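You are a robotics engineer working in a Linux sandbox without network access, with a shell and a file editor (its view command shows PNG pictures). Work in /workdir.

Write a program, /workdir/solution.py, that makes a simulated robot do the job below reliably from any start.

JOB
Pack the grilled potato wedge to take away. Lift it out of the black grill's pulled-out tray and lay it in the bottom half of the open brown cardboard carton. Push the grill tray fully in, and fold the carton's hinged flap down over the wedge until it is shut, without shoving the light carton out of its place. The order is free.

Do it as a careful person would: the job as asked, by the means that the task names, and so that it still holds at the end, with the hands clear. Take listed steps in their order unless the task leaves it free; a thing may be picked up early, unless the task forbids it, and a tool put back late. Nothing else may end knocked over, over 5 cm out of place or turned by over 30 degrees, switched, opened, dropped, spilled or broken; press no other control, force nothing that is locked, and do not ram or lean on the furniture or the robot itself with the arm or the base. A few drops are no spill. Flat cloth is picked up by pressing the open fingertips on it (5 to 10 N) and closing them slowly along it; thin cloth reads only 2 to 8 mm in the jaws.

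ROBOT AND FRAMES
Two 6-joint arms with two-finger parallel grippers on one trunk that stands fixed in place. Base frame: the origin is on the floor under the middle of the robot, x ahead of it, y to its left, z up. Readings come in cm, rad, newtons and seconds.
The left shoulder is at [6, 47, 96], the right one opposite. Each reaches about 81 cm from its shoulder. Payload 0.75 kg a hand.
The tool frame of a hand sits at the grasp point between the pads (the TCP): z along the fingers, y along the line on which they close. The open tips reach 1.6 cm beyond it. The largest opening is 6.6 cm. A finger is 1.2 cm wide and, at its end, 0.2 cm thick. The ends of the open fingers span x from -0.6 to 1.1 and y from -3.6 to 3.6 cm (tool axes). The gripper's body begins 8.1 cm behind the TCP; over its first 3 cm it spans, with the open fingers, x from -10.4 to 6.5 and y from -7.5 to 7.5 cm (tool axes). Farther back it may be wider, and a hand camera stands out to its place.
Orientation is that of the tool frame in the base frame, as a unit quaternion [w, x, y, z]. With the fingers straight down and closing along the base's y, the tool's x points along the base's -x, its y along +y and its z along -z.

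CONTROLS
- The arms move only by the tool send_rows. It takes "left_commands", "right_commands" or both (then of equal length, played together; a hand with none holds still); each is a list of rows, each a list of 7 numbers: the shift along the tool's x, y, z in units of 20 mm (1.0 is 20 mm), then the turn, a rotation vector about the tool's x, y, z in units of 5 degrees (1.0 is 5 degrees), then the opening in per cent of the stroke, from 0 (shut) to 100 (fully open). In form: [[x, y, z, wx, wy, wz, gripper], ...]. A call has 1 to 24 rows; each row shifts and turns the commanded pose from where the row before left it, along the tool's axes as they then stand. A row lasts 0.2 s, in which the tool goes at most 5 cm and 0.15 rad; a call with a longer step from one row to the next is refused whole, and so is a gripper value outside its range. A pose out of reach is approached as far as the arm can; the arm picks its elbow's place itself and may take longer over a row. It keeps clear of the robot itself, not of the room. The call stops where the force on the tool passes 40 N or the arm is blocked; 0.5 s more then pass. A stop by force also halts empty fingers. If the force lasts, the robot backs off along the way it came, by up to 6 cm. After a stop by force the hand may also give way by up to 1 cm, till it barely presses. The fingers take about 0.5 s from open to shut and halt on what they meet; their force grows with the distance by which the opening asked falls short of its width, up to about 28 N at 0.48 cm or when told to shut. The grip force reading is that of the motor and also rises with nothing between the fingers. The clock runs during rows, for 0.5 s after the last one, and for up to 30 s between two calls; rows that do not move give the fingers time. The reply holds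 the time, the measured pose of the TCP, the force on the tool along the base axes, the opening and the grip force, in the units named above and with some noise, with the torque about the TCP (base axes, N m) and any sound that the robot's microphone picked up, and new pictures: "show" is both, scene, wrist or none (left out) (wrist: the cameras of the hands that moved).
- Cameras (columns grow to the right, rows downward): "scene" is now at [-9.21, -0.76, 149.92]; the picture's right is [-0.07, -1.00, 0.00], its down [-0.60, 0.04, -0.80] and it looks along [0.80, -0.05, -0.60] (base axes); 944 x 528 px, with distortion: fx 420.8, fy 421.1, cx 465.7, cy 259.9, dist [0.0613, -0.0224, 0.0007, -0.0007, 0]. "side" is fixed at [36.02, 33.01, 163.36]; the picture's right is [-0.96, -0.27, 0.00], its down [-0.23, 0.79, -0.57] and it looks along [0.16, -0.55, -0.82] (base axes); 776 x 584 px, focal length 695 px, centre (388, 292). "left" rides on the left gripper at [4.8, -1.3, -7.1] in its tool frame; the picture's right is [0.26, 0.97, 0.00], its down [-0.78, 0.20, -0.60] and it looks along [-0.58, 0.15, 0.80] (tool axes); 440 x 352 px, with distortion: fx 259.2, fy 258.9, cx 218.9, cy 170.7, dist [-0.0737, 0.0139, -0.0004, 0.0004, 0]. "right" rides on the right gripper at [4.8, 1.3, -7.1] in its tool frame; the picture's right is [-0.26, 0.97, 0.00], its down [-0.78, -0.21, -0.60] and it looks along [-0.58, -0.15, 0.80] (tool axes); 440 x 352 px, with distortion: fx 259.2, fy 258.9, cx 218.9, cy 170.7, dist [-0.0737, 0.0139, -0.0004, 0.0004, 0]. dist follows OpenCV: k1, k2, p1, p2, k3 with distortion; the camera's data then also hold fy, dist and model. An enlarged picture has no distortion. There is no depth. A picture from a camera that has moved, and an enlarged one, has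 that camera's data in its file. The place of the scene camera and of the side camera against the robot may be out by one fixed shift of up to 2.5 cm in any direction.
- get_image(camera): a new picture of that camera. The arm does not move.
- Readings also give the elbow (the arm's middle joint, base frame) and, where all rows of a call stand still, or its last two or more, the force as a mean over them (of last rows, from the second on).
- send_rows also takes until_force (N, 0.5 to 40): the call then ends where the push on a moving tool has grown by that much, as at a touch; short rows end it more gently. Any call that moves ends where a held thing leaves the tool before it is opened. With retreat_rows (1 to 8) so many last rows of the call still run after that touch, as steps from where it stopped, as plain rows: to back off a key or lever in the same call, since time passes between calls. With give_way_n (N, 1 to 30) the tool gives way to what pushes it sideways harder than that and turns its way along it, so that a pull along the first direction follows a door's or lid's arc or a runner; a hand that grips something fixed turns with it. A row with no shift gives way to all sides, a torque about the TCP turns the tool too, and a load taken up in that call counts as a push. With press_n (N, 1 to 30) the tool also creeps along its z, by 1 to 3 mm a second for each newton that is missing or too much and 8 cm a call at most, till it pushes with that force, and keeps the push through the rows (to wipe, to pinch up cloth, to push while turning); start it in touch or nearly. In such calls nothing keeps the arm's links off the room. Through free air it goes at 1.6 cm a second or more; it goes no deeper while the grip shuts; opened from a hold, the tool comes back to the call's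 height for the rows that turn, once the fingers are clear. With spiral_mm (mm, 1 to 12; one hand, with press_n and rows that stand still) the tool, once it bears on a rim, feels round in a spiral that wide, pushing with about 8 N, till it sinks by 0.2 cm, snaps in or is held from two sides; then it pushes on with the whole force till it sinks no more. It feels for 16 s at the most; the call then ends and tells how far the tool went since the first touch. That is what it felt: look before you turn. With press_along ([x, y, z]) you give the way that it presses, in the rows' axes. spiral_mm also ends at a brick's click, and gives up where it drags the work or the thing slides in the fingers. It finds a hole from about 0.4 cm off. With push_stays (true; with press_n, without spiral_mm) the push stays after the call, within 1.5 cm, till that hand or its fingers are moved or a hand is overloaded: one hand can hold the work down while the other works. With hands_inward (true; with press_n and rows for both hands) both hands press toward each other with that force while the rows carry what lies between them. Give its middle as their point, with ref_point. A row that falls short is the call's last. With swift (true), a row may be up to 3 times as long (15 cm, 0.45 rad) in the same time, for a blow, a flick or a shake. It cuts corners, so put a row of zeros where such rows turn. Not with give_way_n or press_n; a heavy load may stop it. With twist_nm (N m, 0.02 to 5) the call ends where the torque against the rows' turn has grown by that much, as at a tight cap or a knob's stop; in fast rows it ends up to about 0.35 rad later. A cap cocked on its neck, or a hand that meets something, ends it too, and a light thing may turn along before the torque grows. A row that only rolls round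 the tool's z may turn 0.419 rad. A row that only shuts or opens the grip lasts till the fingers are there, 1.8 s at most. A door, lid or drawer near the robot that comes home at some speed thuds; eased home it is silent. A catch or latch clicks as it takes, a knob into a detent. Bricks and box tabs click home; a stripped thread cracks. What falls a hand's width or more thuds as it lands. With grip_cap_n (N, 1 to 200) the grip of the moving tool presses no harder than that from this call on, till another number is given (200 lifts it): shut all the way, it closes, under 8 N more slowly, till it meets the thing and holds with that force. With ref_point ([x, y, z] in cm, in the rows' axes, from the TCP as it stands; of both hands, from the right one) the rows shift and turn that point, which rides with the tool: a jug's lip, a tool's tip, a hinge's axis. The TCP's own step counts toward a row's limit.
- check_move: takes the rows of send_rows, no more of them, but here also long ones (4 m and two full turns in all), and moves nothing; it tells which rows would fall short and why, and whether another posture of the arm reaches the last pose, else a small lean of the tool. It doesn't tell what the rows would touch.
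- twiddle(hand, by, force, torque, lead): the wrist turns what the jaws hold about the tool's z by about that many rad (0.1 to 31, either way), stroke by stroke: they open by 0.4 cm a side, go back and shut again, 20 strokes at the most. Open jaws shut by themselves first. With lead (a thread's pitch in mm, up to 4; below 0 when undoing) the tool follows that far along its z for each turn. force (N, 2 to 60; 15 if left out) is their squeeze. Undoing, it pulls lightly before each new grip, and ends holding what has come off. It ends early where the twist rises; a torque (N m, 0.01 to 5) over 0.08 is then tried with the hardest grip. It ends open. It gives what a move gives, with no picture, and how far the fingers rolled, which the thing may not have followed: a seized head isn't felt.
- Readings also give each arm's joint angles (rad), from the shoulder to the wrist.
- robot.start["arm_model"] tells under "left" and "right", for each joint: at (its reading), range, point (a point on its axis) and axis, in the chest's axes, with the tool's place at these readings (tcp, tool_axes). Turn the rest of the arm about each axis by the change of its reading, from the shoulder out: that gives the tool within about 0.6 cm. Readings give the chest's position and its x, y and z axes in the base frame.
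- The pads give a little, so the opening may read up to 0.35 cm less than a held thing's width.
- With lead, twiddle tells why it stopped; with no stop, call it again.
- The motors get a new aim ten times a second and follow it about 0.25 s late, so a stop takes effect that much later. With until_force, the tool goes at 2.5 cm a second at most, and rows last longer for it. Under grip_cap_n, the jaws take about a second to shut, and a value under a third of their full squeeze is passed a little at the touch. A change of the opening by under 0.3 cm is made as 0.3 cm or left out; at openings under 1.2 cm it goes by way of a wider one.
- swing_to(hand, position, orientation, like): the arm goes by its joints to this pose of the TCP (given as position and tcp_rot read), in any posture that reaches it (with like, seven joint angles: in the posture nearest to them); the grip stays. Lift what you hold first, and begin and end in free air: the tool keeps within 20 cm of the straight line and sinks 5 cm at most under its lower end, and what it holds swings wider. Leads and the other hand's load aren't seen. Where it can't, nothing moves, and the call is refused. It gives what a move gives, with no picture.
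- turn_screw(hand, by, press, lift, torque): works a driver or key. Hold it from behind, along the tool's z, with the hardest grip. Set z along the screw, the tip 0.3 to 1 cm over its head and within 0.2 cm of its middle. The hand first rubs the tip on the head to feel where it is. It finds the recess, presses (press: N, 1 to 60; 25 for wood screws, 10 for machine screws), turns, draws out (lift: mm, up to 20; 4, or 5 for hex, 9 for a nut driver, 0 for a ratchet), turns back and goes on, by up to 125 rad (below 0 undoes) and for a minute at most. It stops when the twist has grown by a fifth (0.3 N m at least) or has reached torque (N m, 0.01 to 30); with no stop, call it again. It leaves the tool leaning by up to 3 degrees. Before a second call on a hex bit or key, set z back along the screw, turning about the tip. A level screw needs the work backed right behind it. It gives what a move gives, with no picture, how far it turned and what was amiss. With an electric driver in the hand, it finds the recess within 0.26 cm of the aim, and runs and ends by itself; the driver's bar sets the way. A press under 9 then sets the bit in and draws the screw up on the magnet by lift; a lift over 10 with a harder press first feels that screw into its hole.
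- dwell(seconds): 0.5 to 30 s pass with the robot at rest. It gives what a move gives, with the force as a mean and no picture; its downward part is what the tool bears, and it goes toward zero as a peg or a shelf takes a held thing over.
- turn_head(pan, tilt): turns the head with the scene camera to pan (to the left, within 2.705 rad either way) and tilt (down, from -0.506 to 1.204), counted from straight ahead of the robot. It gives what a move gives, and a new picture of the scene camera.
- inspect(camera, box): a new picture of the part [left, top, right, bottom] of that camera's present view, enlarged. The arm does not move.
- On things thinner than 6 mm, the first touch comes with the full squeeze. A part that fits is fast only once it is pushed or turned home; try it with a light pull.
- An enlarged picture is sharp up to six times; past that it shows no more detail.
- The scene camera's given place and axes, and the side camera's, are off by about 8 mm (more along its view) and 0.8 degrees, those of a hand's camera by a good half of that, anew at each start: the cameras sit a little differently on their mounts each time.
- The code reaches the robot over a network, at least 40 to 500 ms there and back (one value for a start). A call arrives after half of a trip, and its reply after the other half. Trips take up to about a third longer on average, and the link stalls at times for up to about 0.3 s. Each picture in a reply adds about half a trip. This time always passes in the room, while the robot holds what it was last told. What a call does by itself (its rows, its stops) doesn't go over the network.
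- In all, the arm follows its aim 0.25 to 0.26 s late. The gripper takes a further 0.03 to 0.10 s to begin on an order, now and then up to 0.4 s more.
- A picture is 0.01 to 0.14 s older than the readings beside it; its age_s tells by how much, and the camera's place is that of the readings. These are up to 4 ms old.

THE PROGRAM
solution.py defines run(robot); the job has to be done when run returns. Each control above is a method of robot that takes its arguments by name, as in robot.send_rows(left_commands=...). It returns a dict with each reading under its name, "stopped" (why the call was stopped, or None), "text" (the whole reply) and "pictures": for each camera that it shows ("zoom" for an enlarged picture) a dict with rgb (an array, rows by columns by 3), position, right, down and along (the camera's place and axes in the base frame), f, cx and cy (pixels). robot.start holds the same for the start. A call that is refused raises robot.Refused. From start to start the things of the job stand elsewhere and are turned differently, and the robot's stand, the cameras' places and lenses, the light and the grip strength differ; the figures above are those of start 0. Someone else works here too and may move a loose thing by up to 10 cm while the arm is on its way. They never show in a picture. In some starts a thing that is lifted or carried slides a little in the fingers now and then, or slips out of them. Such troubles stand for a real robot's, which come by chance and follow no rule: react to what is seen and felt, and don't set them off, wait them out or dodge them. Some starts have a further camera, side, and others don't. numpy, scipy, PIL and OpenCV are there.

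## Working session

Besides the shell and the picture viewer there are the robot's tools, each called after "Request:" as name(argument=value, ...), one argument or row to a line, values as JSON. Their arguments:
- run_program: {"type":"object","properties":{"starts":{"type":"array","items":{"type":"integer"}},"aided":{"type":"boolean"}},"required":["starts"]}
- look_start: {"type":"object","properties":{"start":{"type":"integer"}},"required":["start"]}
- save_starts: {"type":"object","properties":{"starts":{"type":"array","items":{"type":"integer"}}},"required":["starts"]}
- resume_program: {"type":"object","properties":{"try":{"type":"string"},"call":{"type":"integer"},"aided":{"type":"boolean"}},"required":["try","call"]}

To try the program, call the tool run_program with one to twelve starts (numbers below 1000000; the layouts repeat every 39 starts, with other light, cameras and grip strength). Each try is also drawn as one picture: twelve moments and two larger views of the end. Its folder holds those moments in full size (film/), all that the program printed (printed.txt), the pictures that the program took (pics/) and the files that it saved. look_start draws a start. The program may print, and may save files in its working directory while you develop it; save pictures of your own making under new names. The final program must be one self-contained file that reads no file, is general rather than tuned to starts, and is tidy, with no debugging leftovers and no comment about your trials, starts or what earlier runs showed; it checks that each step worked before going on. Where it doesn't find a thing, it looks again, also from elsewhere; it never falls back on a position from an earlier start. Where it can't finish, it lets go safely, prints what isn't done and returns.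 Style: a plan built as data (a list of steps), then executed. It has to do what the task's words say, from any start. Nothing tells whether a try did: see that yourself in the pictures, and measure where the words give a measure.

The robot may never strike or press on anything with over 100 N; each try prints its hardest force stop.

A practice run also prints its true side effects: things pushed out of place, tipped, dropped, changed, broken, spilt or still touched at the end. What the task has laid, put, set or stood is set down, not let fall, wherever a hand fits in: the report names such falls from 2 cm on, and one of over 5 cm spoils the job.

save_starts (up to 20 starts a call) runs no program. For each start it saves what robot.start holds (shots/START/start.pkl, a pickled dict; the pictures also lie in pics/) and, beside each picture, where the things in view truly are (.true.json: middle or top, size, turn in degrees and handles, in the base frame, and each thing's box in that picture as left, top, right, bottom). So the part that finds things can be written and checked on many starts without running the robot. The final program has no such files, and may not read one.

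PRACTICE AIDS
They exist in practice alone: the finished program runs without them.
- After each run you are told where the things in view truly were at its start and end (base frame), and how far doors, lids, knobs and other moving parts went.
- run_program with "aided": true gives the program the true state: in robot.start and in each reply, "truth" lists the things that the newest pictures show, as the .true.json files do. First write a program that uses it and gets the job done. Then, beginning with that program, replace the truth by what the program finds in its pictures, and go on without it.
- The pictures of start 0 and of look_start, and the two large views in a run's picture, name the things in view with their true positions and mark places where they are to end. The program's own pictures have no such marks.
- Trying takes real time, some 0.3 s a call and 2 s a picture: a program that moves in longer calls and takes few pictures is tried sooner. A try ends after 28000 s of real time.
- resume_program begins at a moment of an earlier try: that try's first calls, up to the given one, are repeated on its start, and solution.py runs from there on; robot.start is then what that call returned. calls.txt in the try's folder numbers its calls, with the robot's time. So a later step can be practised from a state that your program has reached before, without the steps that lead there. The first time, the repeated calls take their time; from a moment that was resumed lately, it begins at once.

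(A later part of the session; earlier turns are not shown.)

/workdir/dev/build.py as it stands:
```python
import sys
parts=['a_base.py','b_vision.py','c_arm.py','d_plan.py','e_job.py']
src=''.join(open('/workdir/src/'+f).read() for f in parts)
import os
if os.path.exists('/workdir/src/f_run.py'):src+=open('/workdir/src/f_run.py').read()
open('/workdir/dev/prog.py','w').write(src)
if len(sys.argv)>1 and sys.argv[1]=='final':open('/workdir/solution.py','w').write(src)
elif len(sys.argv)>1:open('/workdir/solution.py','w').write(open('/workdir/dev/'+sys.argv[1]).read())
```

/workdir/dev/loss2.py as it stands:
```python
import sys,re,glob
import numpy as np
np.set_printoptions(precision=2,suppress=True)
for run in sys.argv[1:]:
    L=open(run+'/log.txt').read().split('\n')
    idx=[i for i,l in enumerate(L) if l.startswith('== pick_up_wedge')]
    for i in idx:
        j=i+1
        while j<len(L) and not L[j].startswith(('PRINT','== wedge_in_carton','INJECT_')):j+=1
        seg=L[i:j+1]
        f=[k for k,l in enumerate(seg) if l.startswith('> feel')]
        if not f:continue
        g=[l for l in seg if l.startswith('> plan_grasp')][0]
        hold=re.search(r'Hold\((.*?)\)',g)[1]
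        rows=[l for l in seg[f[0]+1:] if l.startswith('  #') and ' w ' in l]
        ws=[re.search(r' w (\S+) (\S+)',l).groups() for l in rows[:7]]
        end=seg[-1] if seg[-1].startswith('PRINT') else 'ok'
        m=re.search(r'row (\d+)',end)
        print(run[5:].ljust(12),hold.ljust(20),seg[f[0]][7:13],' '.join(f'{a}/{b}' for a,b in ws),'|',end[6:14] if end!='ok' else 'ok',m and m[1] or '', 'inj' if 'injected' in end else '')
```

Request:
run_program(
  starts=[28,23,25,26,10,4,8,12],
  aided=true,
)

```text
start 28: the program ran to its end; ended at 383 s after 255 calls; force stops 0; side effects: none; picture: runs/035_start28/film.png
truly, at the start (base frame, cm): potato wedge middle [44.8, -33.4, 82.7], turned -52.0 degrees; burger box top [41.6, -8.1, 80.2], turned -162.0 degrees; grill tray middle [45.2, -35.2, 82.2], slid to 17.0 (shut 0.0, open 19.0); burger box lid middle [45.1, -18.8, 89.0], turned to 110.2 degrees (shut 0.0, open 165.0); mince toast middle [48.0, 77.0, 97.8], turned -20.0 degrees; glass plate middle [48.0, 77.0, 96.7], turned -90.0 degrees; baking tray middle [58.5, 77.5, 96.2], turned 0.0 degrees; burger box middle [41.6, -8.1, 81.8], turned -162.0 degrees; white cheese piece middle [43.0, 20.0, 81.5], turned -90.0 degrees; party grill middle [66.5, -34.0, 84.6], turned -86.0 degrees; tongs middle [67.1, 77.9, 97.5], turned -20.0 degrees; food box middle [67.8, 78.5, 98.9], turned 0.0 degrees
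truly, at the end (base frame, cm): potato wedge middle [41.7, -7.4, 81.0], turned 28.0 degrees; burger box top [41.6, -7.5, 80.2], turned -161.0 degrees; grill tray middle [62.2, -34.0, 82.2], slid to 0.0 (shut 0.0, open 19.0); burger box lid middle [41.6, -7.4, 86.2], turned to -0.0 degrees (shut 0.0, open 165.0); glass plate middle [48.0, 77.0, 96.7], turned -90.0 degrees; white cheese piece middle [43.0, 20.0, 81.5], turned -90.0 degrees
truly, parts that move: grill tray slides from 0 (shut) to 190 (open) mm: 170 at the start, -0 to 170 on the way, 0 at the end; burger box lid turns from 0 (shut) to 165 (open) degrees: 110.2 at the start, -0 to 111.2 on the way, -0 at the end; waffle iron lid turns from 0 (shut) to 84 (open) degrees: -0 at the start, -0 to -0 on the way, -0 at the end; olive tongs arm turns from 0 (shut) to 7 (open) degrees: -0 at the start, -0 to -0 on the way, -0 at the end
lift wedge out: right arm was stopped: stopped in row 10 (right hand): held thing left tool; t
lift wedge out: right arm was stopped: stopped in row 6 (right hand): held thing left tool; th
lay wedge in carton: right arm was stopped: stopped in row 9 (right hand): held thing left the
Done: wedge is in carton, tray is in and flap is shut.

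start 23: the program ran to its end; ended at 217 s after 161 calls; force stops 0; side effects: none; picture: runs/035_start23/film.png
truly, at the start (base frame, cm): potato wedge middle [44.0, -34.3, 82.7], turned 154.0 degrees; burger box top [40.3, 1.8, 80.2], turned 125.0 degrees; grill tray middle [40.2, -35.2, 82.2], slid to 17.0 (shut 0.0, open 19.0); burger box lid middle [31.1, -4.7, 89.0], turned to 110.2 degrees (shut 0.0, open 165.0); burger box middle [40.3, 1.8, 81.8], turned 125.0 degrees; white cheese piece middle [38.0, 20.0, 81.5], turned -90.0 degrees; pail lid middle [65.8, 13.4, 95.9], turned -90.0 degrees; waffle iron lid middle [63.2, -3.5, 86.5], turned to -0.0 degrees (shut 0.0, open 84.0); olive tongs arm middle [64.7, 18.5, 88.8], turned to -0.0 degrees (shut 0.0, open 7.0); waffle iron middle [62.8, -3.5, 83.0], turned -90.0 degrees
truly, at the end (base frame, cm): potato wedge middle [42.3, 2.5, 81.1], turned 137.0 degrees; burger box top [40.6, 2.0, 80.2], turned 125.0 degrees; grill tray middle [57.2, -34.0, 82.2], slid to 0.0 (shut 0.0, open 19.0); burger box lid middle [40.7, 2.0, 86.2], turned to -0.0 degrees (shut 0.0, open 165.0); white cheese piece middle [38.0, 20.0, 81.5], turned -90.0 degrees; baking tray middle [53.5, 77.5, 96.2], turned 0.0 degrees; grill switch middle [67.0, -54.7, 84.5], turned to -26.0 degrees (shut -26.0, open 26.0); party grill middle [61.5, -34.0, 84.6], turned -86.0 degrees; roast peppers jar middle [62.2, 74.0, 136.6], turned -20.0 degrees
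truly, parts that move: grill tray slides from 0 (shut) to 190 (open) mm: 170 at the start, -0 to 170 on the way, 0 at the end; burger box lid turns from 0 (shut) to 165 (open) degrees: 110.2 at the start, -0 to 111.5 on the way, -0 at the end; waffle iron lid turns from 0 (shut) to 84 (open) degrees: -0 at the start, -0 to -0 on the way, -0 at the end; olive tongs arm turns from 0 (shut) to 7 (open) degrees: -0 at the start, -0 to -0 on the way, -0 at the end; grill switch turns from -26 (shut) to 26 (open) degrees: -26 at the start, -26 to -26 on the way, -26 at the end
lay wedge in carton: right arm was stopped: stopped in row 4 (right hand): held thing left the
lay wedge in carton: right arm was stopped: stopped in row 1 (right hand): held thing left the
Done: wedge is in carton, tray is in and flap is shut.

start 25: the program ran to its end; ended at 217 s after 168 calls; force stops 0; side effects: none; picture: runs/035_start25/film.png
truly, at the start (base frame, cm): potato wedge middle [44.3, -22.8, 82.7], turned -146.0 degrees; burger box top [37.6, 8.3, 80.2], turned 7.0 degrees; grill tray middle [40.2, -35.2, 82.2], slid to 17.0 (shut 0.0, open 19.0); burger box lid middle [36.3, 19.5, 89.0], turned to 110.2 degrees (shut 0.0, open 165.0); burger box middle [37.6, 8.3, 81.8], turned 7.0 degrees; party grill middle [61.5, -34.0, 84.6], turned -86.0 degrees; pail lid middle [65.8, 13.4, 95.9], turned -90.0 degrees; waffle iron lid middle [63.2, -3.5, 86.5], turned to -0.0 degrees (shut 0.0, open 84.0); waffle iron middle [62.8, -3.5, 83.0], turned -90.0 degrees; olive tongs arm middle [64.7, 18.5, 88.8], turned to -0.0 degrees (shut 0.0, open 7.0); olive tongs middle [66.6, 20.4, 90.7], turned -85.0 degrees; olives pail middle [66.0, 16.8, 87.5],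 turned -28.0 degrees
truly, at the end (base frame, cm): potato wedge middle [38.9, 9.7, 81.1], turned 136.0 degrees; burger box top [37.7, 8.1, 80.2], turned 7.0 degrees; grill tray middle [57.2, -34.1, 82.2], slid to 0.0 (shut 0.0, open 19.0); burger box lid middle [37.7, 8.0, 86.2], turned to -0.0 degrees (shut 0.0, open 165.0); mince toast middle [43.0, 77.0, 97.8], turned -20.0 degrees; glass plate middle [43.0, 77.0, 96.7], turned -90.0 degrees; white cheese piece middle [38.0, 20.0, 81.5], turned -90.0 degrees; baking tray middle [53.5, 77.5, 96.2], turned 0.0 degrees; party grill middle [61.5, -34.0, 84.6], turned -86.0 degrees; grill switch middle [66.9, -54.7, 84.5], turned to -26.0 degrees (shut -26.0, open 26.0)
truly, parts that move: grill tray slides from 0 (shut) to 190 (open) mm: 170 at the start, -0 to 170 on the way, 0 at the end; burger box lid turns from 0 (shut) to 165 (open) degrees: 110.2 at the start, -0 to 110.6 on the way, -0 at the end; waffle iron lid turns from 0 (shut) to 84 (open) degrees: -0 at the start, -0 to -0 on the way, -0 at the end; olive tongs arm turns from 0 (shut) to 7 (open) degrees: -0 at the start, -0 to -0 on the way, -0 at the end; grill switch turns from -26 (shut) to 26 (open) degrees: -26 at the start, -26 to -26 on the way, -26 at the end
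Done: wedge is in carton, tray is in and flap is shut.

start 26: the program ran to its end; ended at 413 s after 334 calls; force stops 0; side effects: none; picture: runs/035_start26/film.png
truly, at the start (base frame, cm): potato wedge middle [38.7, -35.3, 82.7], turned 70.0 degrees; burger box top [37.5, 7.0, 80.2], turned -82.0 degrees; grill tray middle [40.2, -35.2, 82.2], slid to 17.0 (shut 0.0, open 19.0); burger box lid middle [48.7, 8.7, 89.0], turned to 110.2 degrees (shut 0.0, open 165.0); burger box middle [37.5, 7.0, 81.8], turned -82.0 degrees; white cheese piece middle [38.0, 20.0, 81.5], turned -90.0 degrees; party grill middle [61.5, -34.0, 84.6], turned -86.0 degrees; pail lid middle [65.8, 13.4, 95.9], turned -90.0 degrees; waffle iron lid middle [63.2, -3.5, 86.5], turned to -0.0 degrees (shut 0.0, open 84.0); waffle iron middle [62.8, -3.5, 83.0], turned -90.0 degrees; olive tongs arm middle [64.7, 18.5, 88.8], turned to -0.0 degrees (shut 0.0, open 7.0); olive tongs middle [66.6, 20.4, 90.7], turned -85.0 degrees; olives pail middle [66.0, 16.8, 87.5], turned -28.0 degrees
truly, at the end (base frame, cm): potato wedge middle [36.8, 6.8, 81.1], turned 147.0 degrees; burger box top [36.9, 6.1, 80.2], turned -85.0 degrees; grill tray middle [57.2, -34.0, 82.2], slid to 0.0 (shut 0.0, open 19.0); burger box lid middle [36.9, 6.1, 86.2], turned to -0.0 degrees (shut 0.0, open 165.0); mince toast middle [43.0, 77.0, 97.8], turned -20.0 degrees; glass plate middle [43.0, 77.0, 96.7], turned -90.0 degrees; white cheese piece middle [38.0, 20.0, 81.5], turned -90.0 degrees; baking tray middle [53.5, 77.5, 96.2], turned 0.0 degrees
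truly, parts that move: grill tray slides from 0 (shut) to 190 (open) mm: 170 at the start, -0 to 170 on the way, 0 at the end; burger box lid turns from 0 (shut) to 165 (open) degrees: 110.2 at the start, -0 to 110.5 on the way, -0 at the end; waffle iron lid turns from 0 (shut) to 84 (open) degrees: -0 at the start, -0 to -0 on the way, -0 at the end; olive tongs arm turns from 0 (shut) to 7 (open) degrees: -0 at the start, -0 to -0 on the way, -0 at the end; grill switch turns from -26 (shut) to 26 (open) degrees: -26 at the start, -26 to -26 on the way, -26 at the end
lift wedge out: right arm was stopped: stopped in row 5 (right hand): held thing left tool; th
lift wedge out: right arm was stopped: stopped in row 6 (right hand): held thing left tool; th
lay wedge in carton: right arm was stopped: stopped in row 5 (right hand): held thing left the
lift wedge out: right arm was stopped: stopped in row 4 (right hand): held thing left tool; th
lift wedge out: right arm was stopped: stopped in row 8 (right hand): held thing left tool; th
lift wedge out: right arm was stopped: stopped in row 6 (right hand): held thing left tool; th
Done: wedge is in carton, tray is in and flap is shut.

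start 10: the program ran to its end; ended at 219 s after 160 calls; force stops 0; side effects: none; picture: runs/035_start10/film.png
truly, at the start (base frame, cm): potato wedge middle [37.8, -24.9, 82.7], turned 143.0 degrees; burger box top [28.1, -9.0, 80.2], turned 16.0 degrees; grill tray middle [35.2, -35.2, 82.2], slid to 17.0 (shut 0.0, open 19.0); burger box lid middle [25.0, 1.8, 89.0], turned to 110.2 degrees (shut 0.0, open 165.0); mince toast middle [38.0, 77.0, 97.8], turned -20.0 degrees; glass plate middle [38.0, 77.0, 96.7], turned -90.0 degrees; baking tray middle [48.5, 77.5, 96.2], turned 0.0 degrees; tongs middle [57.1, 77.9, 97.5], turned -20.0 degrees; white cheese piece middle [33.0, 20.0, 81.5], turned -90.0 degrees; olive tongs middle [61.6, 20.4, 90.7], turned -85.0 degrees; food box middle [57.8, 78.5, 98.9], turned 0.0 degrees; olive tongs arm middle [59.7, 18.5, 88.8], turned to -0.0 degrees (shut 0.0, open 7.0); tongs arm middle [59.1, 79.6, 97.4], turned to -0.0 degrees (shut 0.0, open 15.0); pail lid middle [60.8, 13.4, 95.9], turned -90.0 degrees; olives pail middle [61.0, 16.8, 87.5], turned -28.0 degrees; pail handle middle [27.4, 76.5, 75.2], turned to -0.0 degrees (shut 0.0, open 234.0)
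truly, at the end (base frame, cm): potato wedge middle [28.1, -8.7, 81.1], turned 149.0 degrees; burger box top [28.2, -9.0, 80.2], turned 16.0 degrees; grill tray middle [52.2, -34.0, 82.2], slid to 0.0 (shut 0.0, open 19.0); burger box lid middle [28.2, -9.0, 86.4], turned to 1.7 degrees (shut 0.0, open 165.0); mince toast middle [38.0, 77.0, 97.8], turned -20.0 degrees; glass plate middle [38.0, 77.0, 96.7], turned -90.0 degrees; baking tray middle [48.5, 77.5, 96.2], turned 0.0 degrees; white cheese piece middle [33.0, 20.0, 81.5], turned -90.0 degrees; party grill middle [56.5, -34.0, 84.6], turned -86.0 degrees; olive tongs middle [61.6, 20.4, 90.7], turned -85.0 degrees; tongs middle [57.1, 77.9, 97.5], turned -20.0 degrees; olive tongs arm middle [59.7, 18.5, 88.8], turned to -0.0 degrees (shut 0.0, open 7.0); pail lid middle [60.8, 13.4, 95.9], turned -90.0 degrees
truly, parts that move: grill tray slides from 0 (shut) to 190 (open) mm: 170 at the start, -0 to 170 on the way, 0 at the end; burger box lid turns from 0 (shut) to 165 (open) degrees: 110.2 at the start, 1.7 to 110.5 on the way, 1.7 at the end; olive tongs arm turns from 0 (shut) to 7 (open) degrees: -0 at the start, -0 to -0 on the way, -0 at the end; tongs arm turns from 0 (shut) to 15 (open) degrees: -0 at the start, -0 to -0 on the way, -0 at the end; pail handle turns from 0 (shut) to 234 (open) degrees: -0 at the start, -0 to -0 on the way, -0 at the end; waffle iron lid turns from 0 (shut) to 84 (open) degrees: -0 at the start, -0 to -0 on the way, -0 at the end
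lift wedge out: right arm was stopped: stopped in row 10 (right hand): held thing left tool; t
Done: wedge is in carton, tray is in and flap is shut.

start 4: the program ran to its end; ended at 203 s after 130 calls; force stops 0; side effects: none; picture: runs/035_start4/film.png
truly, at the start (base frame, cm): potato wedge middle [39.0, -41.0, 82.7], turned -26.0 degrees; burger box top [36.3, -3.4, 80.2], turned 122.0 degrees; grill tray middle [35.2, -40.2, 82.2], slid to 17.0 (shut 0.0, open 19.0); burger box lid middle [26.8, -9.4, 89.0], turned to 110.2 degrees (shut 0.0, open 165.0); baking tray middle [48.5, 72.5, 96.2], turned 0.0 degrees; tongs middle [57.2, 72.9, 97.5], turned -20.0 degrees; food box middle [57.8, 73.5, 98.9], turned 0.0 degrees; tongs arm middle [59.2, 74.5, 97.4], turned to -0.0 degrees (shut 0.0, open 15.0); white cheese piece middle [33.0, 15.0, 81.5], turned -90.0 degrees; pail handle middle [27.4, 71.5, 75.2], turned to -0.0 degrees (shut 0.0, open 234.0); olive tongs middle [61.6, 15.4, 90.7], turned -85.0 degrees; pail lid middle [25.0, 78.0, 81.7], turned 80.0 degrees; olive tongs arm middle [59.7, 13.5, 88.8], turned to -0.0 degrees (shut 0.0, open 7.0); pail lid middle [60.8, 8.4, 95.9], turned -90.0 degrees; olives pail middle [61.0, 11.8, 87.5], turned -28.0 degrees
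truly, at the end (base frame, cm): potato wedge middle [37.3, -4.2, 81.1], turned -14.0 degrees; burger box top [36.6, -3.1, 80.2], turned 122.0 degrees; grill tray middle [52.2, -39.1, 82.2], slid to 0.0 (shut 0.0, open 19.0); burger box lid middle [36.7, -3.0, 86.2], turned to -0.0 degrees (shut 0.0, open 165.0); mince toast middle [38.0, 72.0, 97.8], turned -20.0 degrees; glass plate middle [38.0, 72.0, 96.7], turned -90.0 degrees; baking tray middle [48.5, 72.5, 96.2], turned 0.0 degrees; roast peppers jar middle [57.2, 69.0, 136.6], turned -20.0 degrees; party grill middle [56.5, -39.0, 84.6], turned -86.0 degrees; tongs middle [57.2, 72.9, 97.5], turned -20.0 degrees; food box middle [57.8, 73.5, 98.9], turned 0.0 degrees; tongs arm middle [59.2, 74.5, 97.4], turned to -0.0 degrees (shut 0.0, open 15.0)
truly, parts that move: grill tray slides from 0 (shut) to 190 (open) mm: 170 at the start, -0 to 170 on the way, 0 at the end; burger box lid turns from 0 (shut) to 165 (open) degrees: 110.2 at the start, -0 to 110.9 on the way, -0 at the end; tongs arm turns from 0 (shut) to 15 (open) degrees: -0 at the start, -0 to -0 on the way, -0 at the end; pail handle turns from 0 (shut) to 234 (open) degrees: -0 at the start, -0 to -0 on the way, -0 at the end; olive tongs arm turns from 0 (shut) to 7 (open) degrees: -0 at the start, -0 to -0 on the way, -0 at the end; waffle iron lid turns from 0 (shut) to 84 (open) degrees: -0 at the start, -0 to -0 on the way, -0 at the end
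Done: wedge is in carton, tray is in and flap is shut.

start 8: the program ran to its end; ended at 192 s after 138 calls; force stops 0; side effects: none; picture: runs/035_start8/film.png
truly, at the start (base frame, cm): potato wedge middle [44.5, -28.0, 82.7], turned -23.0 degrees; burger box top [36.1, -2.8, 80.2], turned -6.0 degrees; grill tray middle [40.2, -35.2, 82.2], slid to 17.0 (shut 0.0, open 19.0); burger box lid middle [37.3, 8.4, 89.0], turned to 110.2 degrees (shut 0.0, open 165.0); mince toast middle [43.0, 77.0, 97.8], turned -20.0 degrees; glass plate middle [43.0, 77.0, 96.7], turned -90.0 degrees; baking tray middle [53.5, 77.5, 96.2], turned 0.0 degrees; white cheese piece middle [38.0, 20.0, 81.5], turned -90.0 degrees; tongs middle [62.1, 77.9, 97.5], turned -20.0 degrees; olive tongs middle [66.6, 20.4, 90.7], turned -85.0 degrees; food box middle [62.8, 78.5, 98.9], turned 0.0 degrees; olive tongs arm middle [64.7, 18.5, 88.8], turned to -0.0 degrees (shut 0.0, open 7.0); tongs arm middle [64.1, 79.6, 97.4], turned to -0.0 degrees (shut 0.0, open 15.0); pail handle middle [32.4, 76.5, 75.2], turned to -0.0 degrees (shut 0.0, open 234.0); pail lid middle [30.0, 83.0, 81.7], turned 80.0 degrees; pail lid middle [65.8, 13.4, 95.9], turned -90.0 degrees
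truly, at the end (base frame, cm): potato wedge middle [37.4, -4.1, 81.1], turned -13.0 degrees; burger box top [36.3, -2.4, 80.2], turned -6.0 degrees; grill tray middle [57.2, -34.0, 82.2], slid to 0.0 (shut 0.0, open 19.0); burger box lid middle [36.3, -2.5, 86.2], turned to -0.0 degrees (shut 0.0, open 165.0); mince toast middle [43.0, 77.0, 97.8], turned -20.0 degrees; glass plate middle [43.0, 77.0, 96.7], turned -90.0 degrees; white cheese piece middle [38.0, 20.0, 81.5], turned -90.0 degrees; baking tray middle [53.5, 77.5, 96.2], turned 0.0 degrees
truly, parts that move: grill tray slides from 0 (shut) to 190 (open) mm: 170 at the start, -0 to 170 on the way, 0 at the end; burger box lid turns from 0 (shut) to 165 (open) degrees: 110.2 at the start, -0 to 111.4 on the way, -0 at the end; olive tongs arm turns from 0 (shut) to 7 (open) degrees: -0 at the start, -0 to -0 on the way, -0 at the end; tongs arm turns from 0 (shut) to 15 (open) degrees: -0 at the start, -0 to -0 on the way, -0 at the end; pail handle turns from 0 (shut) to 234 (open) degrees: -0 at the start, -0 to -0 on the way, -0 at the end; grill switch turns from -26 (shut) to 26 (open) degrees: -26 at the start, -26 to -26 on the way, -26 at the end; waffle iron lid turns from 0 (shut) to 84 (open) degrees: -0 at the start, -0 to -0 on the way, -0 at the end
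Done: wedge is in carton, tray is in and flap is shut.

start 12: the program ran to its end; ended at 230 s after 152 calls; force stops 0; side effects: none; picture: runs/035_start12/film.png
truly, at the start (base frame, cm): potato wedge middle [40.0, -30.5, 82.7], turned 57.0 degrees; burger box top [30.4, 3.8, 80.2], turned -97.0 degrees; grill tray middle [35.2, -35.2, 82.2], slid to 17.0 (shut 0.0, open 19.0); burger box lid middle [41.6, 2.4, 89.0], turned to 110.2 degrees (shut 0.0, open 165.0); burger box middle [30.4, 3.8, 81.8], turned -97.0 degrees; white cheese piece middle [33.0, 20.0, 81.5], turned -90.0 degrees; party grill middle [56.5, -34.0, 84.6], turned -86.0 degrees; pail lid middle [60.8, 13.4, 95.9], turned -90.0 degrees; waffle iron lid middle [58.2, -3.5, 86.5], turned to -0.0 degrees (shut 0.0, open 84.0); olive tongs arm middle [59.7, 18.5, 88.8], turned to -0.0 degrees (shut 0.0, open 7.0); waffle iron middle [57.8, -3.5, 83.0], turned -90.0 degrees; olive tongs middle [61.6, 20.4, 90.7], turned -85.0 degrees; olives pail middle [61.0, 16.8, 87.5], turned -28.0 degrees
truly, at the end (base frame, cm): potato wedge middle [30.8, 4.0, 81.1], turned 118.0 degrees; grill tray middle [52.2, -34.0, 82.2], slid to 0.0 (shut 0.0, open 19.0); burger box lid middle [30.2, 3.6, 86.2], turned to -0.0 degrees (shut 0.0, open 165.0); mince toast middle [38.0, 77.0, 97.8], turned -20.0 degrees; glass plate middle [38.0, 77.0, 96.7], turned -90.0 degrees; baking tray middle [48.5, 77.5, 96.2], turned 0.0 degrees; white cheese piece middle [33.0, 20.0, 81.5], turned -90.0 degrees; party grill middle [56.5, -34.0, 84.6], turned -86.0 degrees; olive tongs middle [61.6, 20.4, 90.7], turned -85.0 degrees; tongs middle [57.1, 77.9, 97.5], turned -20.0 degrees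; olive tongs arm middle [59.7, 18.5, 88.8], turned to -0.0 degrees (shut 0.0, open 7.0); food box middle [57.8, 78.5, 98.9], turned 0.0 degrees; pail lid middle [60.8, 13.4, 95.9], turned -90.0 degrees
truly, parts that move: grill tray slides from 0 (shut) to 190 (open) mm: 170 at the start, -0 to 170 on the way, 0 at the end; burger box lid turns from 0 (shut) to 165 (open) degrees: 110.2 at the start, -0 to 110.7 on the way, -0 at the end; waffle iron lid turns from 0 (shut) to 84 (open) degrees: -0 at the start, -0 to -0 on the way, -0 at the end; olive tongs arm turns from 0 (shut) to 7 (open) degrees: -0 at the start, -0 to -0 on the way, -0 at the end
lift wedge out: right arm was stopped: stopped in row 10 (right hand): held thing left tool; t
Done: wedge is in carton, tray is in and flap is shut.
```

```bash
cd /workdir && python3 dev/loss2.py runs/035_start* | cut -c1-150; awk '/== fold_flap/,/xxxx/' runs/035_start10/log.txt | cut -c1-230
```

```text
035_start10  0.000, 0.21, 0.000   -0.26  1.36/4.4 0.0/1.0 | lift the 10 
035_start10  0.000, -0.26, 0.000  0.010  1.34/2.5 1.27/3.4 1.27/3.2 1.27/2.6 1.27/3.6 1.27/2.8 1.27/2.8 | ok  
035_start12  0.30, -0.21, -0.70   -0.190 1.32/3.6 0.0/19.9 | lift the 10 
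035_start12  0.000, -0.26, -0.70  0.069  1.32/4.5 1.32/4.8 1.32/4.8 1.32/4.8 1.32/4.9 1.32/4.9 1.32/4.8 | ok  
035_start23  0.000, -0.21, 0.000  -0.22  1.33/3.6 1.33/3.7 1.33/3.5 0.0/25.7 | lay the  4 
035_start23  0.000, -0.26, 0.000  0.030  1.33/3.9 1.29/2.5 1.29/3.1 1.29/3.1 1.29/2.0 1.29/2.5 1.29/2.3 | lay the  1 
035_start25  0.000, 0.21, 0.000   0.063  1.36/5.3 1.35/5.0 1.35/4.8 1.35/4.9 1.35/5.0 1.35/4.5 1.35/5.0 | ok  
035_start26  -0.30, -0.21, 0.000  0.26 [ 1.36/4.0 0.0/19.7 | lift the 5 
035_start26  0.000, -0.26, 0.000  -0.103 1.33/4.1 0.04/0.1 | lift the 6 
035_start26  0.000, -0.23, 0.000  0.023  1.33/5.2 1.29/3.6 1.29/4.1 1.29/4.1 0.0/0.0 | lay the  5 
035_start26  0.000, -0.190, 0.000 -0.045 1.36/3.5 0.12/1.7 | lift the 4 
035_start26  0.000, -0.29, 0.000  0.012  1.29/4.9 0.0/0.0 | lift the 8 
035_start26  0.000, -0.21, 0.000  0.002  1.33/3.7 0.0/25.8 | lift the 6 
035_start26  0.000, -0.26, 0.000  -0.028 1.33/5.2 1.29/4.2 1.29/4.7 1.29/3.8 1.29/4.3 1.29/4.2 1.29/5.0 | ok  
035_start28  0.000, -0.21, 0.000  -0.085 1.35/4.2 0.0/24.8 | lift the 10 
035_start28  0.000, -0.26, -0.70  -0.026 1.3/3.6 0.0/24.3 | lift the 6 
035_start28  0.000, -0.23, -0.70  -0.001 1.32/4.5 1.32/3.9 1.32/3.8 1.32/4.0 0.0/7.3 | lay the  9 
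035_start28  0.000, -0.190, 0.000 0.028  1.57/4.4 1.54/3.9 1.54/3.9 1.54/3.8 1.54/3.7 1.54/3.5 1.54/3.8 | ok  
035_start4   0.45, -0.21, 0.000   -0.26  1.4/5.2 1.4/4.8 1.4/5.2 1.4/5.1 1.4/4.9 1.4/5.1 1.4/5.0 | ok  
035_start8   0.45, -0.21, -0.70   -0.25  1.34/4.5 1.34/4.5 1.32/4.5 1.32/4.9 1.32/4.4 1.32/4.3 1.32/4.9 | ok  
== fold_flap
  #135 inspect
> carton_stays True [0.2s]
> plan_folding right 0.0 1.26 [21.94  9.64 89.32  1.33  0.78  0.02] [ 28.05 -11.12  86.35   1.33   0.78   0.02]
> plan_folding right 1.1 1.26 [21.94  9.64 89.32  1.33  0.78  0.02] [25.43 -2.22 93.81  1.33  0.78  0.02]
> plan_folding left 0.0 0.34 [22.78  8.77 89.97 -1.28  0.35 -0.31] [ 28.64 -11.17  86.64  -1.28   0.35  -0.31]
> plan_folding left 1.1 0.27 [23.61  9.28 89.84 -0.76 -0.13 -0.45] [26.95 -2.09 94.04 -0.76 -0.13 -0.45]
> plan_folding right 0.0 1.26 [21.94  9.64 89.32  1.33  0.78  0.02] [ 28.05 -11.12  86.35   1.33   0.78   0.02]
  #136 183.2 r n2 [ 34.64 -53.5  116.44] F [ 2. -1. -4.] w 0.0 6.6  
  #137 186.1 r n11 [ 30.19 -33.6  111.83] F [-2. -8. -7.] w 0.0 6.1  
  #138 188.9 r n11 [ 26.38 -12.97 105.75] F [ -1. -13.  -4.] w 0.0 6.3  
  #139 191.8 r n11 [23.08  6.9  99.84] F [ -2. -25.  -5.] w 0.0 6.3  
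  #140 193.3 r n5 [22.75  7.35 91.15] F [0. 3. 5.] w 0.0 6.2  
  #141 inspect
> carton_stays True [0.2s]
  #142 196.6 r n12 [24.82 -0.42 95.15] F [ 2. 21. -1.] w 0.0 6.0   wedge.centre=[28.1, -8.7, 81.1] x lid.now=82.4
  #143 199.4 r n11 [27.28 -7.96 94.96] F [ 2. 17. -2.] w 0.0 5.8   x lid.now=41.8
  #144 202.2 r n11 [ 28.87 -12.91  90.28] F [-2.  1.  6.] w 0.0 6.5   x lid.now=7.2
  #145 202.9 r n1 [ 28.89 -13.34  89.9 ] F [ 2. 14. -6.] w 0.0 6.2   x lid.now=5.2
  #146 203.8 r n1 [ 28.95 -13.44  89.93] F [ 1. -1.  5.] w 0.0 6.5   x lid.now=5.1
  #147 204.6 r n1 [ 28.93 -13.36  89.89] F [-2.  1.  6.] w 0.0 6.6   x lid.now=5.0
  #148 205.4 r n1 [ 28.93 -13.36  89.62] F [-0.  2.  7.] w 0.0 6.1   x lid.now=3.7
  #149 206.2 r n1 [ 28.93 -13.36  89.35] F [-1. -0.  6.] w 0.0 5.7   x lid.now=2.3
  #150 206.9 r n1 [ 28.9  -13.31  89.29] F [-1.  0.  5.] w 0.0 6.4   x lid.now=1.9
  #151 207.7 r n1 [ 28.95 -13.39  89.31] F [-3. -9. -1.] w 0.0 6.4   x lid.now=1.7
> feel -0.65 [0.0s]
  #152 208.7 r n2 [ 29.01 -13.41  90.66] F [  1.   0. -10.] w 0.0 5.7  
  #153 209.7 r n2 [ 28.88 -13.35  92.22] F [  2.   1. -10.] w 0.0 6.7  
  #154 212.1 r n9 [ 30.57 -28.17 100.7 ] F [ 5. 11.  0.] w 0.0 6.3  
  #155 214.3 r n8 [ 32.44 -41.35 108.13] F [ 3.  4. -6.] w 0.0 6.1  
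  #156 216.5 r n8 [ 34.29 -53.92 116.19] F [-5.  6. -9.] w 0.0 6.7  
  #157 217.3 r n1 [ 34.65 -53.73 116.05] F [-8.  1. -6.] w 0.0 6.2  
    fold_flap None carton Carton([28.03 -7.55 77.78], 5.00, 0.000) grill Grill([ 43.74 -33.1   77.83], 0.069, -1.60)
== flap_shut
  #158 inspect
> carton_stays True [0.2s]
    flap_shut True carton Carton([27.82 -7.57 78.21], 5.00, 0.030) grill Grill([ 43.74 -33.1   77.83], 0.069, -1.60)
  #159 turn_head
> locate_grill (Grill([ 43.84 -33.18  77.83], 0.072, 0.000), 0.63) [0.4s]
  #160 inspect
> locate_grill (Grill([ 43.74 -33.1   77.83], 0.069, 0.000), 0.82) [0.1s]
> tray_travel (-1.60, 0.25) [0.0s]
PRINT Done: the wedge is in the carton, the tray is in and the flap is shut.
```

```bash
cd /workdir && for s in 4 8 12 23 25 26 28; do echo $s; awk '/== fold_flap/,/> feel/' runs/035_start$s/log.txt | tail -9 | cut -c1-170; done
```

```text
4
  #114 180.8 r n1 [39.08 -0.47 89.46] F [2. 4. 6.] w 0.0 2.3   x lid.now=4.2
  #115 181.9 r n1 [39.12 -0.49 89.19] F [2. 4. 6.] w 0.0 2.3   x lid.now=2.8
  #116 182.9 r n1 [39.07 -0.49 89.06] F [1. 3. 4.] w 0.0 2.6   x lid.now=2.0
  #117 183.9 r n1 [39.09 -0.47 88.78] F [1. 3. 6.] w 0.0 2.1   x lid.now=0.6
  #118 184.8 r n1 [39.13 -0.45 88.67] F [0. 3. 6.] w 0.0 2.4   x lid.now=-0.0
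  #119 185.8 r n1 [39.17 -0.43 88.65] F [-0.  0.  8.] w 0.0 2.2   wedge.centre=[37.2, -4.2, 81.2]
  #120 186.7 r n1 [39.21 -0.4  88.65] F [1. 3. 9.] w 0.0 2.8   wedge.centre=[37.3, -4.2, 81.2] floor.top=[36.5, -3.1, 80.3]
  #121 187.8 r n1 [39.23 -0.42 88.65] F [-11. -20.  -0.] w 0.0 2.5   wedge.centre=[37.3, -4.2, 81.1] floor.top=[36.6, -3.1, 80.2]
> feel 0.005 [0.0s]
8
  #119 168.8 l n12 [35.87 -1.33 95.58] F [-9. 17. -3.] w 0.0 25.9   x lid.now=42.3
  #120 171.6 l n11 [35.42 -6.32 90.6 ] F [-9. 17.  1.] w 0.0 25.7   x lid.now=4.4
  #121 172.4 l n1 [35.38 -6.75 90.27] F [-10.  18.  -1.] w 0.0 26.0   x lid.now=2.4
  #122 173.3 l n1 [35.32 -6.78 89.85] F [0. 0. 4.] w 0.0 25.6  ['heard: thud'] x lid.now=0.1
  #123 174.1 l n1 [35.32 -6.81 89.82] F [-1.  1.  6.] w 0.0 25.7   x lid.now=-0.0
  #124 174.9 l n1 [35.34 -6.89 89.82] F [ 2. -4.  8.] w 0.0 25.9   wedge.centre=[37.4, -4.3, 81.1] floor.top=[36.3, -2.6, 80.2]
  #125 175.8 l n1 [35.36 -6.95 89.8 ] F [ 4. -7. 10.] w 0.0 26.5   wedge.centre=[37.4, -4.3, 81.2]
  #126 176.8 l n1 [35.36 -6.95 89.79] F [-2.  4.  5.] w 0.0 25.5   wedge.centre=[37.4, -4.3, 81.1] floor.top=[36.4, -2.6, 80.2]
> feel -0.196 [0.0s]
12
  #136 209.1 r n1 [26.51  0.1  89.13] F [1. 0. 4.] w 0.0 14.0   x lid.now=5.3
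  #137 210.0 r n1 [26.48  0.08 88.99] F [1. 1. 5.] w 0.0 13.3   x lid.now=4.5
  #138 211.0 r n1 [26.49  0.12 88.74] F [2. 2. 6.] w 0.0 13.4   x lid.now=3.3
  #139 211.9 r n1 [26.49  0.13 88.61] F [1. 2. 6.] w 0.0 14.2   x lid.now=2.5
  #140 212.8 r n1 [26.51  0.12 88.41] F [3. 2. 5.] w 0.0 13.9   x lid.now=1.3
  #141 213.8 r n1 [26.49  0.15 88.19] F [2. 2. 5.] w 0.0 13.4  ['heard: thud'] wedge.centre=[30.8, 4.1, 81.1] x lid.now=-0.0
  #142 214.8 r n1 [26.54  0.2  88.17] F [1. 1. 6.] w 0.0 13.4  
  #143 215.7 r n1 [26.54  0.19 88.15] F [-6. -6.  1.] w 0.0 13.7   wedge.centre=[30.8, 4.0, 81.1]
> feel -0.014 [0.0s]
23
  #143 195.7 r n11 [42.97  4.17 89.9 ] F [-13. -16.   0.] w 0.07 0.0   x lid.now=5.5
  #144 196.5 r n1 [43.16  4.38 89.65] F [-13. -17.   0.] w 0.07 0.1   x lid.now=3.9
  #145 197.3 r n1 [43.21  4.44 89.37] F [-0. -0.  4.] w 0.07 0.0   x lid.now=2.3
  #146 198.1 r n1 [43.15  4.32 89.08] F [2. 3. 6.] w 0.07 0.0   wedge.centre=[42.2, 2.4, 81.1] x lid.now=0.7
  #147 198.9 r n1 [43.14  4.3  88.94] F [-6. -7.  4.] w 0.07 0.0   x lid.now=-0.0
  #148 199.7 r n1 [43.2   4.37 88.93] F [-1. -0.  6.] w 0.07 0.1   wedge.centre=[42.2, 2.5, 81.1] floor.top=[40.6, 2.0, 80.2]
  #149 200.5 r n1 [43.23  4.4  88.92] F [1. 3. 8.] w 0.07 0.1   wedge.centre=[42.3, 2.5, 81.1]
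  #150 201.3 r n1 [43.23  4.41 88.91] F [2. 4. 1.] w 0.07 0.2  
> feel -0.124 [0.0s]
25
  #150 198.4 l n1 [38.5   5.29 89.3 ] F [-14.  14.   2.] w 0.0 0.0   x lid.now=4.9
  #151 199.2 l n1 [38.5   5.26 88.86] F [-0.  1.  5.] w 0.0 0.0   x lid.now=2.5
  #152 200.0 l n1 [38.46  5.27 88.57] F [-5.  5.  4.] w 0.0 0.0   x lid.now=1.0
  #153 200.8 l n1 [38.42  5.27 88.38] F [-6.  6.  5.] w 0.0 0.1   x lid.now=-0.0
  #154 201.7 l n1 [38.42  5.24 88.37] F [-2.  3.  6.] w 0.0 0.1   floor.top=[37.6, 8.2, 80.2]
  #155 202.5 l n1 [38.48  5.18 88.37] F [1. 1. 7.] w 0.0 0.1   wedge.centre=[38.9, 9.8, 81.1] floor.top=[37.7, 8.2, 80.2]
  #156 203.3 l n1 [38.54  5.09 88.35] F [ 1. -1.  9.] w 0.0 0.0   floor.top=[37.7, 8.1, 80.2]
  #157 204.1 l n1 [38.53  5.06 88.36] F [ 4. -3.  2.] w 0.0 0.0   wedge.centre=[38.9, 9.7, 81.1]
> feel -0.158 [0.0s]
26
  #319 397.6 l n11 [34.08  7.09 90.1 ] F [ 2. -1.  6.] w 0.0 25.7   x lid.now=5.1
  #320 398.3 l n1 [33.47  7.07 89.58] F [ 12. -10.  -4.] w 0.0 25.2   x lid.now=2.1
  #321 399.1 l n1 [33.38  7.08 89.57] F [ 2. -2.  5.] w 0.0 26.0  
  #322 399.9 l n1 [33.42  7.02 89.54] F [ 3. -0.  6.] w 0.0 25.8   x lid.now=2.0
  #323 400.6 l n1 [33.41  6.99 89.29] F [ 1. -2.  6.] w 0.0 25.5   x lid.now=0.8
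  #324 401.4 l n1 [33.41  6.99 89.13] F [ 1. -1.  7.] w 0.0 25.8   x lid.now=-0.0
  #325 402.1 l n1 [33.42  6.94 89.11] F [ 1. -1.  9.] w 0.0 25.5   floor.top=[36.9, 6.1, 80.2]
  #326 402.9 l n1 [33.43  6.93 89.15] F [ 1. -0.  4.] w 0.0 25.5   wedge.centre=[36.8, 6.8, 81.1]
> feel -0.43 [0.0s]
28
  #200 310.9 r n11 [40.58 -4.84 90.42] F [4. 2. 6.] w 0.03 0.0   x lid.now=4.9
  #201 311.9 r n1 [40.43 -4.39 90.24] F [-13. -14.  -1.] w 0.03 0.0   x lid.now=3.4
  #202 312.8 r n1 [40.34 -4.29 90.05] F [4. 3. 6.] w 0.03 0.0   x lid.now=2.8
  #203 313.8 r n1 [40.28 -4.29 89.75] F [3. 4. 7.] w 0.03 0.1   x lid.now=1.3
  #204 314.8 r n1 [40.25 -4.31 89.5 ] F [-2. -2.  7.] w 0.03 0.1  ['heard: thud'] x lid.now=-0.0
  #205 315.7 r n1 [40.3  -4.23 89.49] F [0. 0. 8.] w 0.03 0.1   wedge.centre=[41.6, -7.4, 81.0] floor.top=[41.6, -7.5, 80.2]
  #206 316.7 r n1 [40.35 -4.17 89.48] F [-1. -1.  8.] w 0.03 0.0   wedge.centre=[41.7, -7.4, 81.0] floor.top=[41.6, -7.4, 80.2]
  #207 317.6 r n1 [40.36 -4.17 89.49] F [ 7. 10.  3.] w 0.03 0.1  
> feel -0.33 [0.0s]
```

```bash
cd /workdir && cat dev/cfg.json; echo; for r in 009_start5 012_start5 014_start5 016_start5 017_start5 018_start5 019_start5 022_start7 033_start23 034_start23 034_start25; do echo "--- $r"; head -c 900 runs/$r/printed.txt; done; head -c 1500 dev/x3.py
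```

```text
{"rep":5,"trials":[{"r":0.21},{"r":0.21,"press":0.4},{"r":0.16},{"r":0.21,"c":2.5},{"r":0.26,"c":2.5},{"r":0.26},{"r":0.21,"p":0.3},{"r":0.21,"o":2.2},{"r":0.21,"s":1.0},{"r":0.21,"c":1.5}]}

--- 009_start5
failed ~~~~~~~^^^^^^^^^^^^^^^^^^^^^^^^
  File "/workdir/dev/prog.py", line 723, in send
    raise Setback(f"the {self.side} arm was stopped: {reply['stopped']}")
prog.Setback: the right arm was stopped: stopped in row 2 (right hand): the held thing left the tool; the commanded pose is now the measured one

--- 012_start5
--- 014_start5
--- 016_start5
set down again
--- 017_start5
b 2.1 pinch 1.43 over [37.2, -20.7, 85.4] t13 1.43 open [37.2, -20.7, 83.3] t20 r0.91 deep 1.65 [36.9, -20.7, 83.3] t24 LOST
a 2.1 pinch 1.39 over [37.2, -20.9, 85.2] t14 1.39 r1.31 deep 1.63 [37.6, -20.6, 83.4] t11 depth 0.42 LOST
b 2.6 pinch 1.41 over [37.2, -21.5, 85.1] t14 1.41 open [37.6, -21.2, 82.7] t0 r0.73 deep 1.34 [37.4, -21.1, 82.8] t0 depth 1.10 held [1.32]
--- 018_start5
C pinch 1.43 3.5 pos 1.43 3.4 LOST after 15 w 1.32 [3.8, 2.9, 3.5, 2.9]
B pinch 1.41 3.7 LOST after 0 w 0.0 []
C pinch 1.43 4.1 pos 1.43 3.2 LOST after 11 w 1.32 [3.9, 3.7, 3.8, 3.5]
B pinch 1.43 4.0 LOST after 18 w 0.0 [4.0, 3.7, 4.0, 4.0]
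C pinch 1.43 4.4 pos 1.43 3.5 LOST after 34 w 1.32 [3.9, 2.7, 3.4, 3.4]
--- 019_start5
rest 4 pinch 1.43 3.9 held 1.43
circ 4 pinch 1.43 3.7 LOST after 25.5 w 0.0
jerk 10 pinch 1.39 8.5 held 1.14
rest 4 pinch 1.43 4.3 held 1.43
jerk 16 pinch 1.36 16.4 held 1.32
jerk 200 pinch 1.3 33.6 LOST after 0 w 0.0
jerk 200 pinch 1.28 33.2 LOST after 0 w 0.0
--- 022_start7
right_position [30.19, -55.61, 113.28]
right_tcp_rot [0.37, 0.16, 0.914, 0.037]
right_joint angles [-0.63, -0.764, 0.0, 2.135, 0.417, 1.127, -0.339]
{'left': {'at': [-0.00192, -0.0576, 0.0, 1.47707, 0.00017, 1.73311, -0.00384], 'range': [[-3.05433, 3.05433], [-1.81514, 1.22173], [0.0, 0.0], [0.03491, 3.10669], [-3.05433, 3.05433], [-1.8326, 2.19911], [-3.05433, 3.05433]], 'point': [[6.0, 47.0, -4.81], [6.0, 47.0, 0.0], [6.0, 47.0, 0.0], [10.22, 47.01, 30.29], [29.99, 47.05, 33.31], [39.88, 47.07, 34.82], [39.76, 47.06, 24.34]], 'axis': [[0.0, 0.0, -1.0], [-0.0019, 1.0, 0.0], [0.0, 0.0, 0.0], [-0.0019, 1.0, 0.0], [-0.9886, -0.0019, -0.1507], [-0.0019, 1.0, -0.0002], [0.011, 0.0002, 0.9999]], 'slides': [False, False, False, False, False, Fal
--- 033_start23
{drag:1} 137d 133d
{r:0.21} 133+ 152+t120 152+t120 152+t120
{r:0.21,press:0.4} 144+D 152+t120 152+t120 155Lt120
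{r:0.27,press:0.4} 141L 148Lt120 152+t120 148+t120
{r:0.15,press:0.4} 148M 155~t120 159~t120 159~t120
{r:0.21,c:2.5} 141+ 152+t120 148+t120 152+t120
{r:0.21,c:7} 137M 148Lt120 148Lt120 148+t120
{r:0.27} 133dL 144+t120 144+t120 137Lt120
{r:0.21,p:0.5} 133M 148+t120 152+t120 152+t120
{r:0.33,press:0.4} 141L 148+t120 144+t120 148+t120
{r:0.21,p:0.2} 133M 152+t120 152+t120 152+t120
--- 034_start23
{drag:1,p:0.15,s:0.0} 133d 133d
{r:0.21} 133M 141+ 137M 141dM 137+
{r:0.21,press:0.4} 148M 144M 144dM 144M 144+
{r:0.16} 144M 141M 148L 144dM 141M
{r:0.21,c:2.5} 137M 137M 137M 137M 252dL
{r:0.26,c:2.5} 129d+ 133dL 133M 104M 133+
{r:0.26} 133+ 133L 133dM 133dM 133M
{r:0.21,p:0.3} 137M 137M 137M 133+ 141M
{r:0.21,o:2.2} 141M 141M 141M 141M 155d~
{r:0.21,s:1.0} 137M 133L 133dM 137dL 141L
{r:0.21,c:1.5} 137d+ 137M 141M 137+ 141M
--- 034_start25
{drag:1,p:0.44999999999999996,s:-0.7} 127d 125d
{r:0.21} 136M 136+ 205L 139M 278dL
{r:0.21,press:0.4} 146L 146L 143M 279L 134M
{r:0.16} 146L 148+ 148L 151L 151L
{r:0.21,c:2.5} 144M 140+ 142dL 279L 144M
{r:0.26,c:2.5} 150dL 133L 144L 279L 142M
{r:0.26} 133L 133L 143+ 278L 244dL
{r:0.21,p:0.3} 135L 134M 148L 143M 143L
{r:0.21,o:2.2} 135M 146dM 146+ 162dM 142M
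{r:0.21,s:1.0} 136d+ 166L 138L 229dM 146L
{r:0.21,c:1.5} 136L 143dM 133L 276dM 146L
import sys,random,json;sys.path.insert(0,'/workdir/dev')
from spy import *
from prog import *
def quiet(f,*a):
    try:f(*a);return True
    except Setback as e:return False
def W():
    t=TRUTH['potato wedge'];return f"{t['centre']} t{t.get('tilt')}"
def one(*a):return poses_at(a[0],*[np.array([v],float) for v in a[1:]],TIP)
def run(robot):
    job=prog.Job(Spy(robot));arm=job.arms[0]
    cfg=json.load(open('/workdir/dev/cfg.json'))
    try:
        prog.clear_view(job);prog.survey(job)
        for mode,d in cfg['trials']:
            w=job.wedge_in(arm.look()) or job.find_wedge()
            opts=[]
            for fl in(0,np.pi):
                pose=arm.unwound(one(w.foot+Z*0.22,w.yaw+fl,0,-np.cos(fl)*0.17))
                opts.append((arm.strain(pose)[0]+12*arm.crowding(pose,2.7,job.obstacles())[0]**2+0.3*abs(arm.angles(pose)[0,5]),fl,pose[0]))
            cost,fl,pose=min(opts)
            if cost>10:print('noroom');return
            g=prog.approach_wedge(job,arm,w,Move(pose,Z,2.7,0,0))
            if g is None:log('no');continue
            above=shifted(g.pose,1.0*Z);arm.glide(above);arm.feel(above,-Z,0.2,2.5)
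            quiet(arm.grip,0,4);w0=arm.width;floor=arm.tip[2]-0.22;res=f'{mode} {d} pinch {w0}'
            try:
                for k in(0.15,0.3):arm.follow(shifted(arm.pose,0.15*Z)[None],learn=False)
                arm.glide(shifted(arm.pose,1.8*Z))
                G=job.grill;side=1 if np.sin(arm.pose[3])>-0.3 else -1;yaw=G.yaw+side*np.pi/2
              
```

```bash
cd /workdir && echo '{"rep":3,"trials":[{"r":0.0,"press":1.0,"keep":1},{"r":-0.06,"press":1.0,"keep":1},{"r":-0.12,"press":1.0,"keep":1},{"r":0.06,"press":1.0,"keep":1},{"r":-0.06,"press":1.0,"keep":1,"c":2},{"r":-0.06,"press":1.0,"keep":1,"p":0.3},{"r":0.0,"press":1.0,"keep":1,"p":0.3,"c":2},{"r":-0.06,"press":1.6,"keep":1,"c":2.5},{"r":0.0},{"r":0.23}]}' > dev/cfg.json && python3 dev/build.py x5.py
```

```text
(no output)
```

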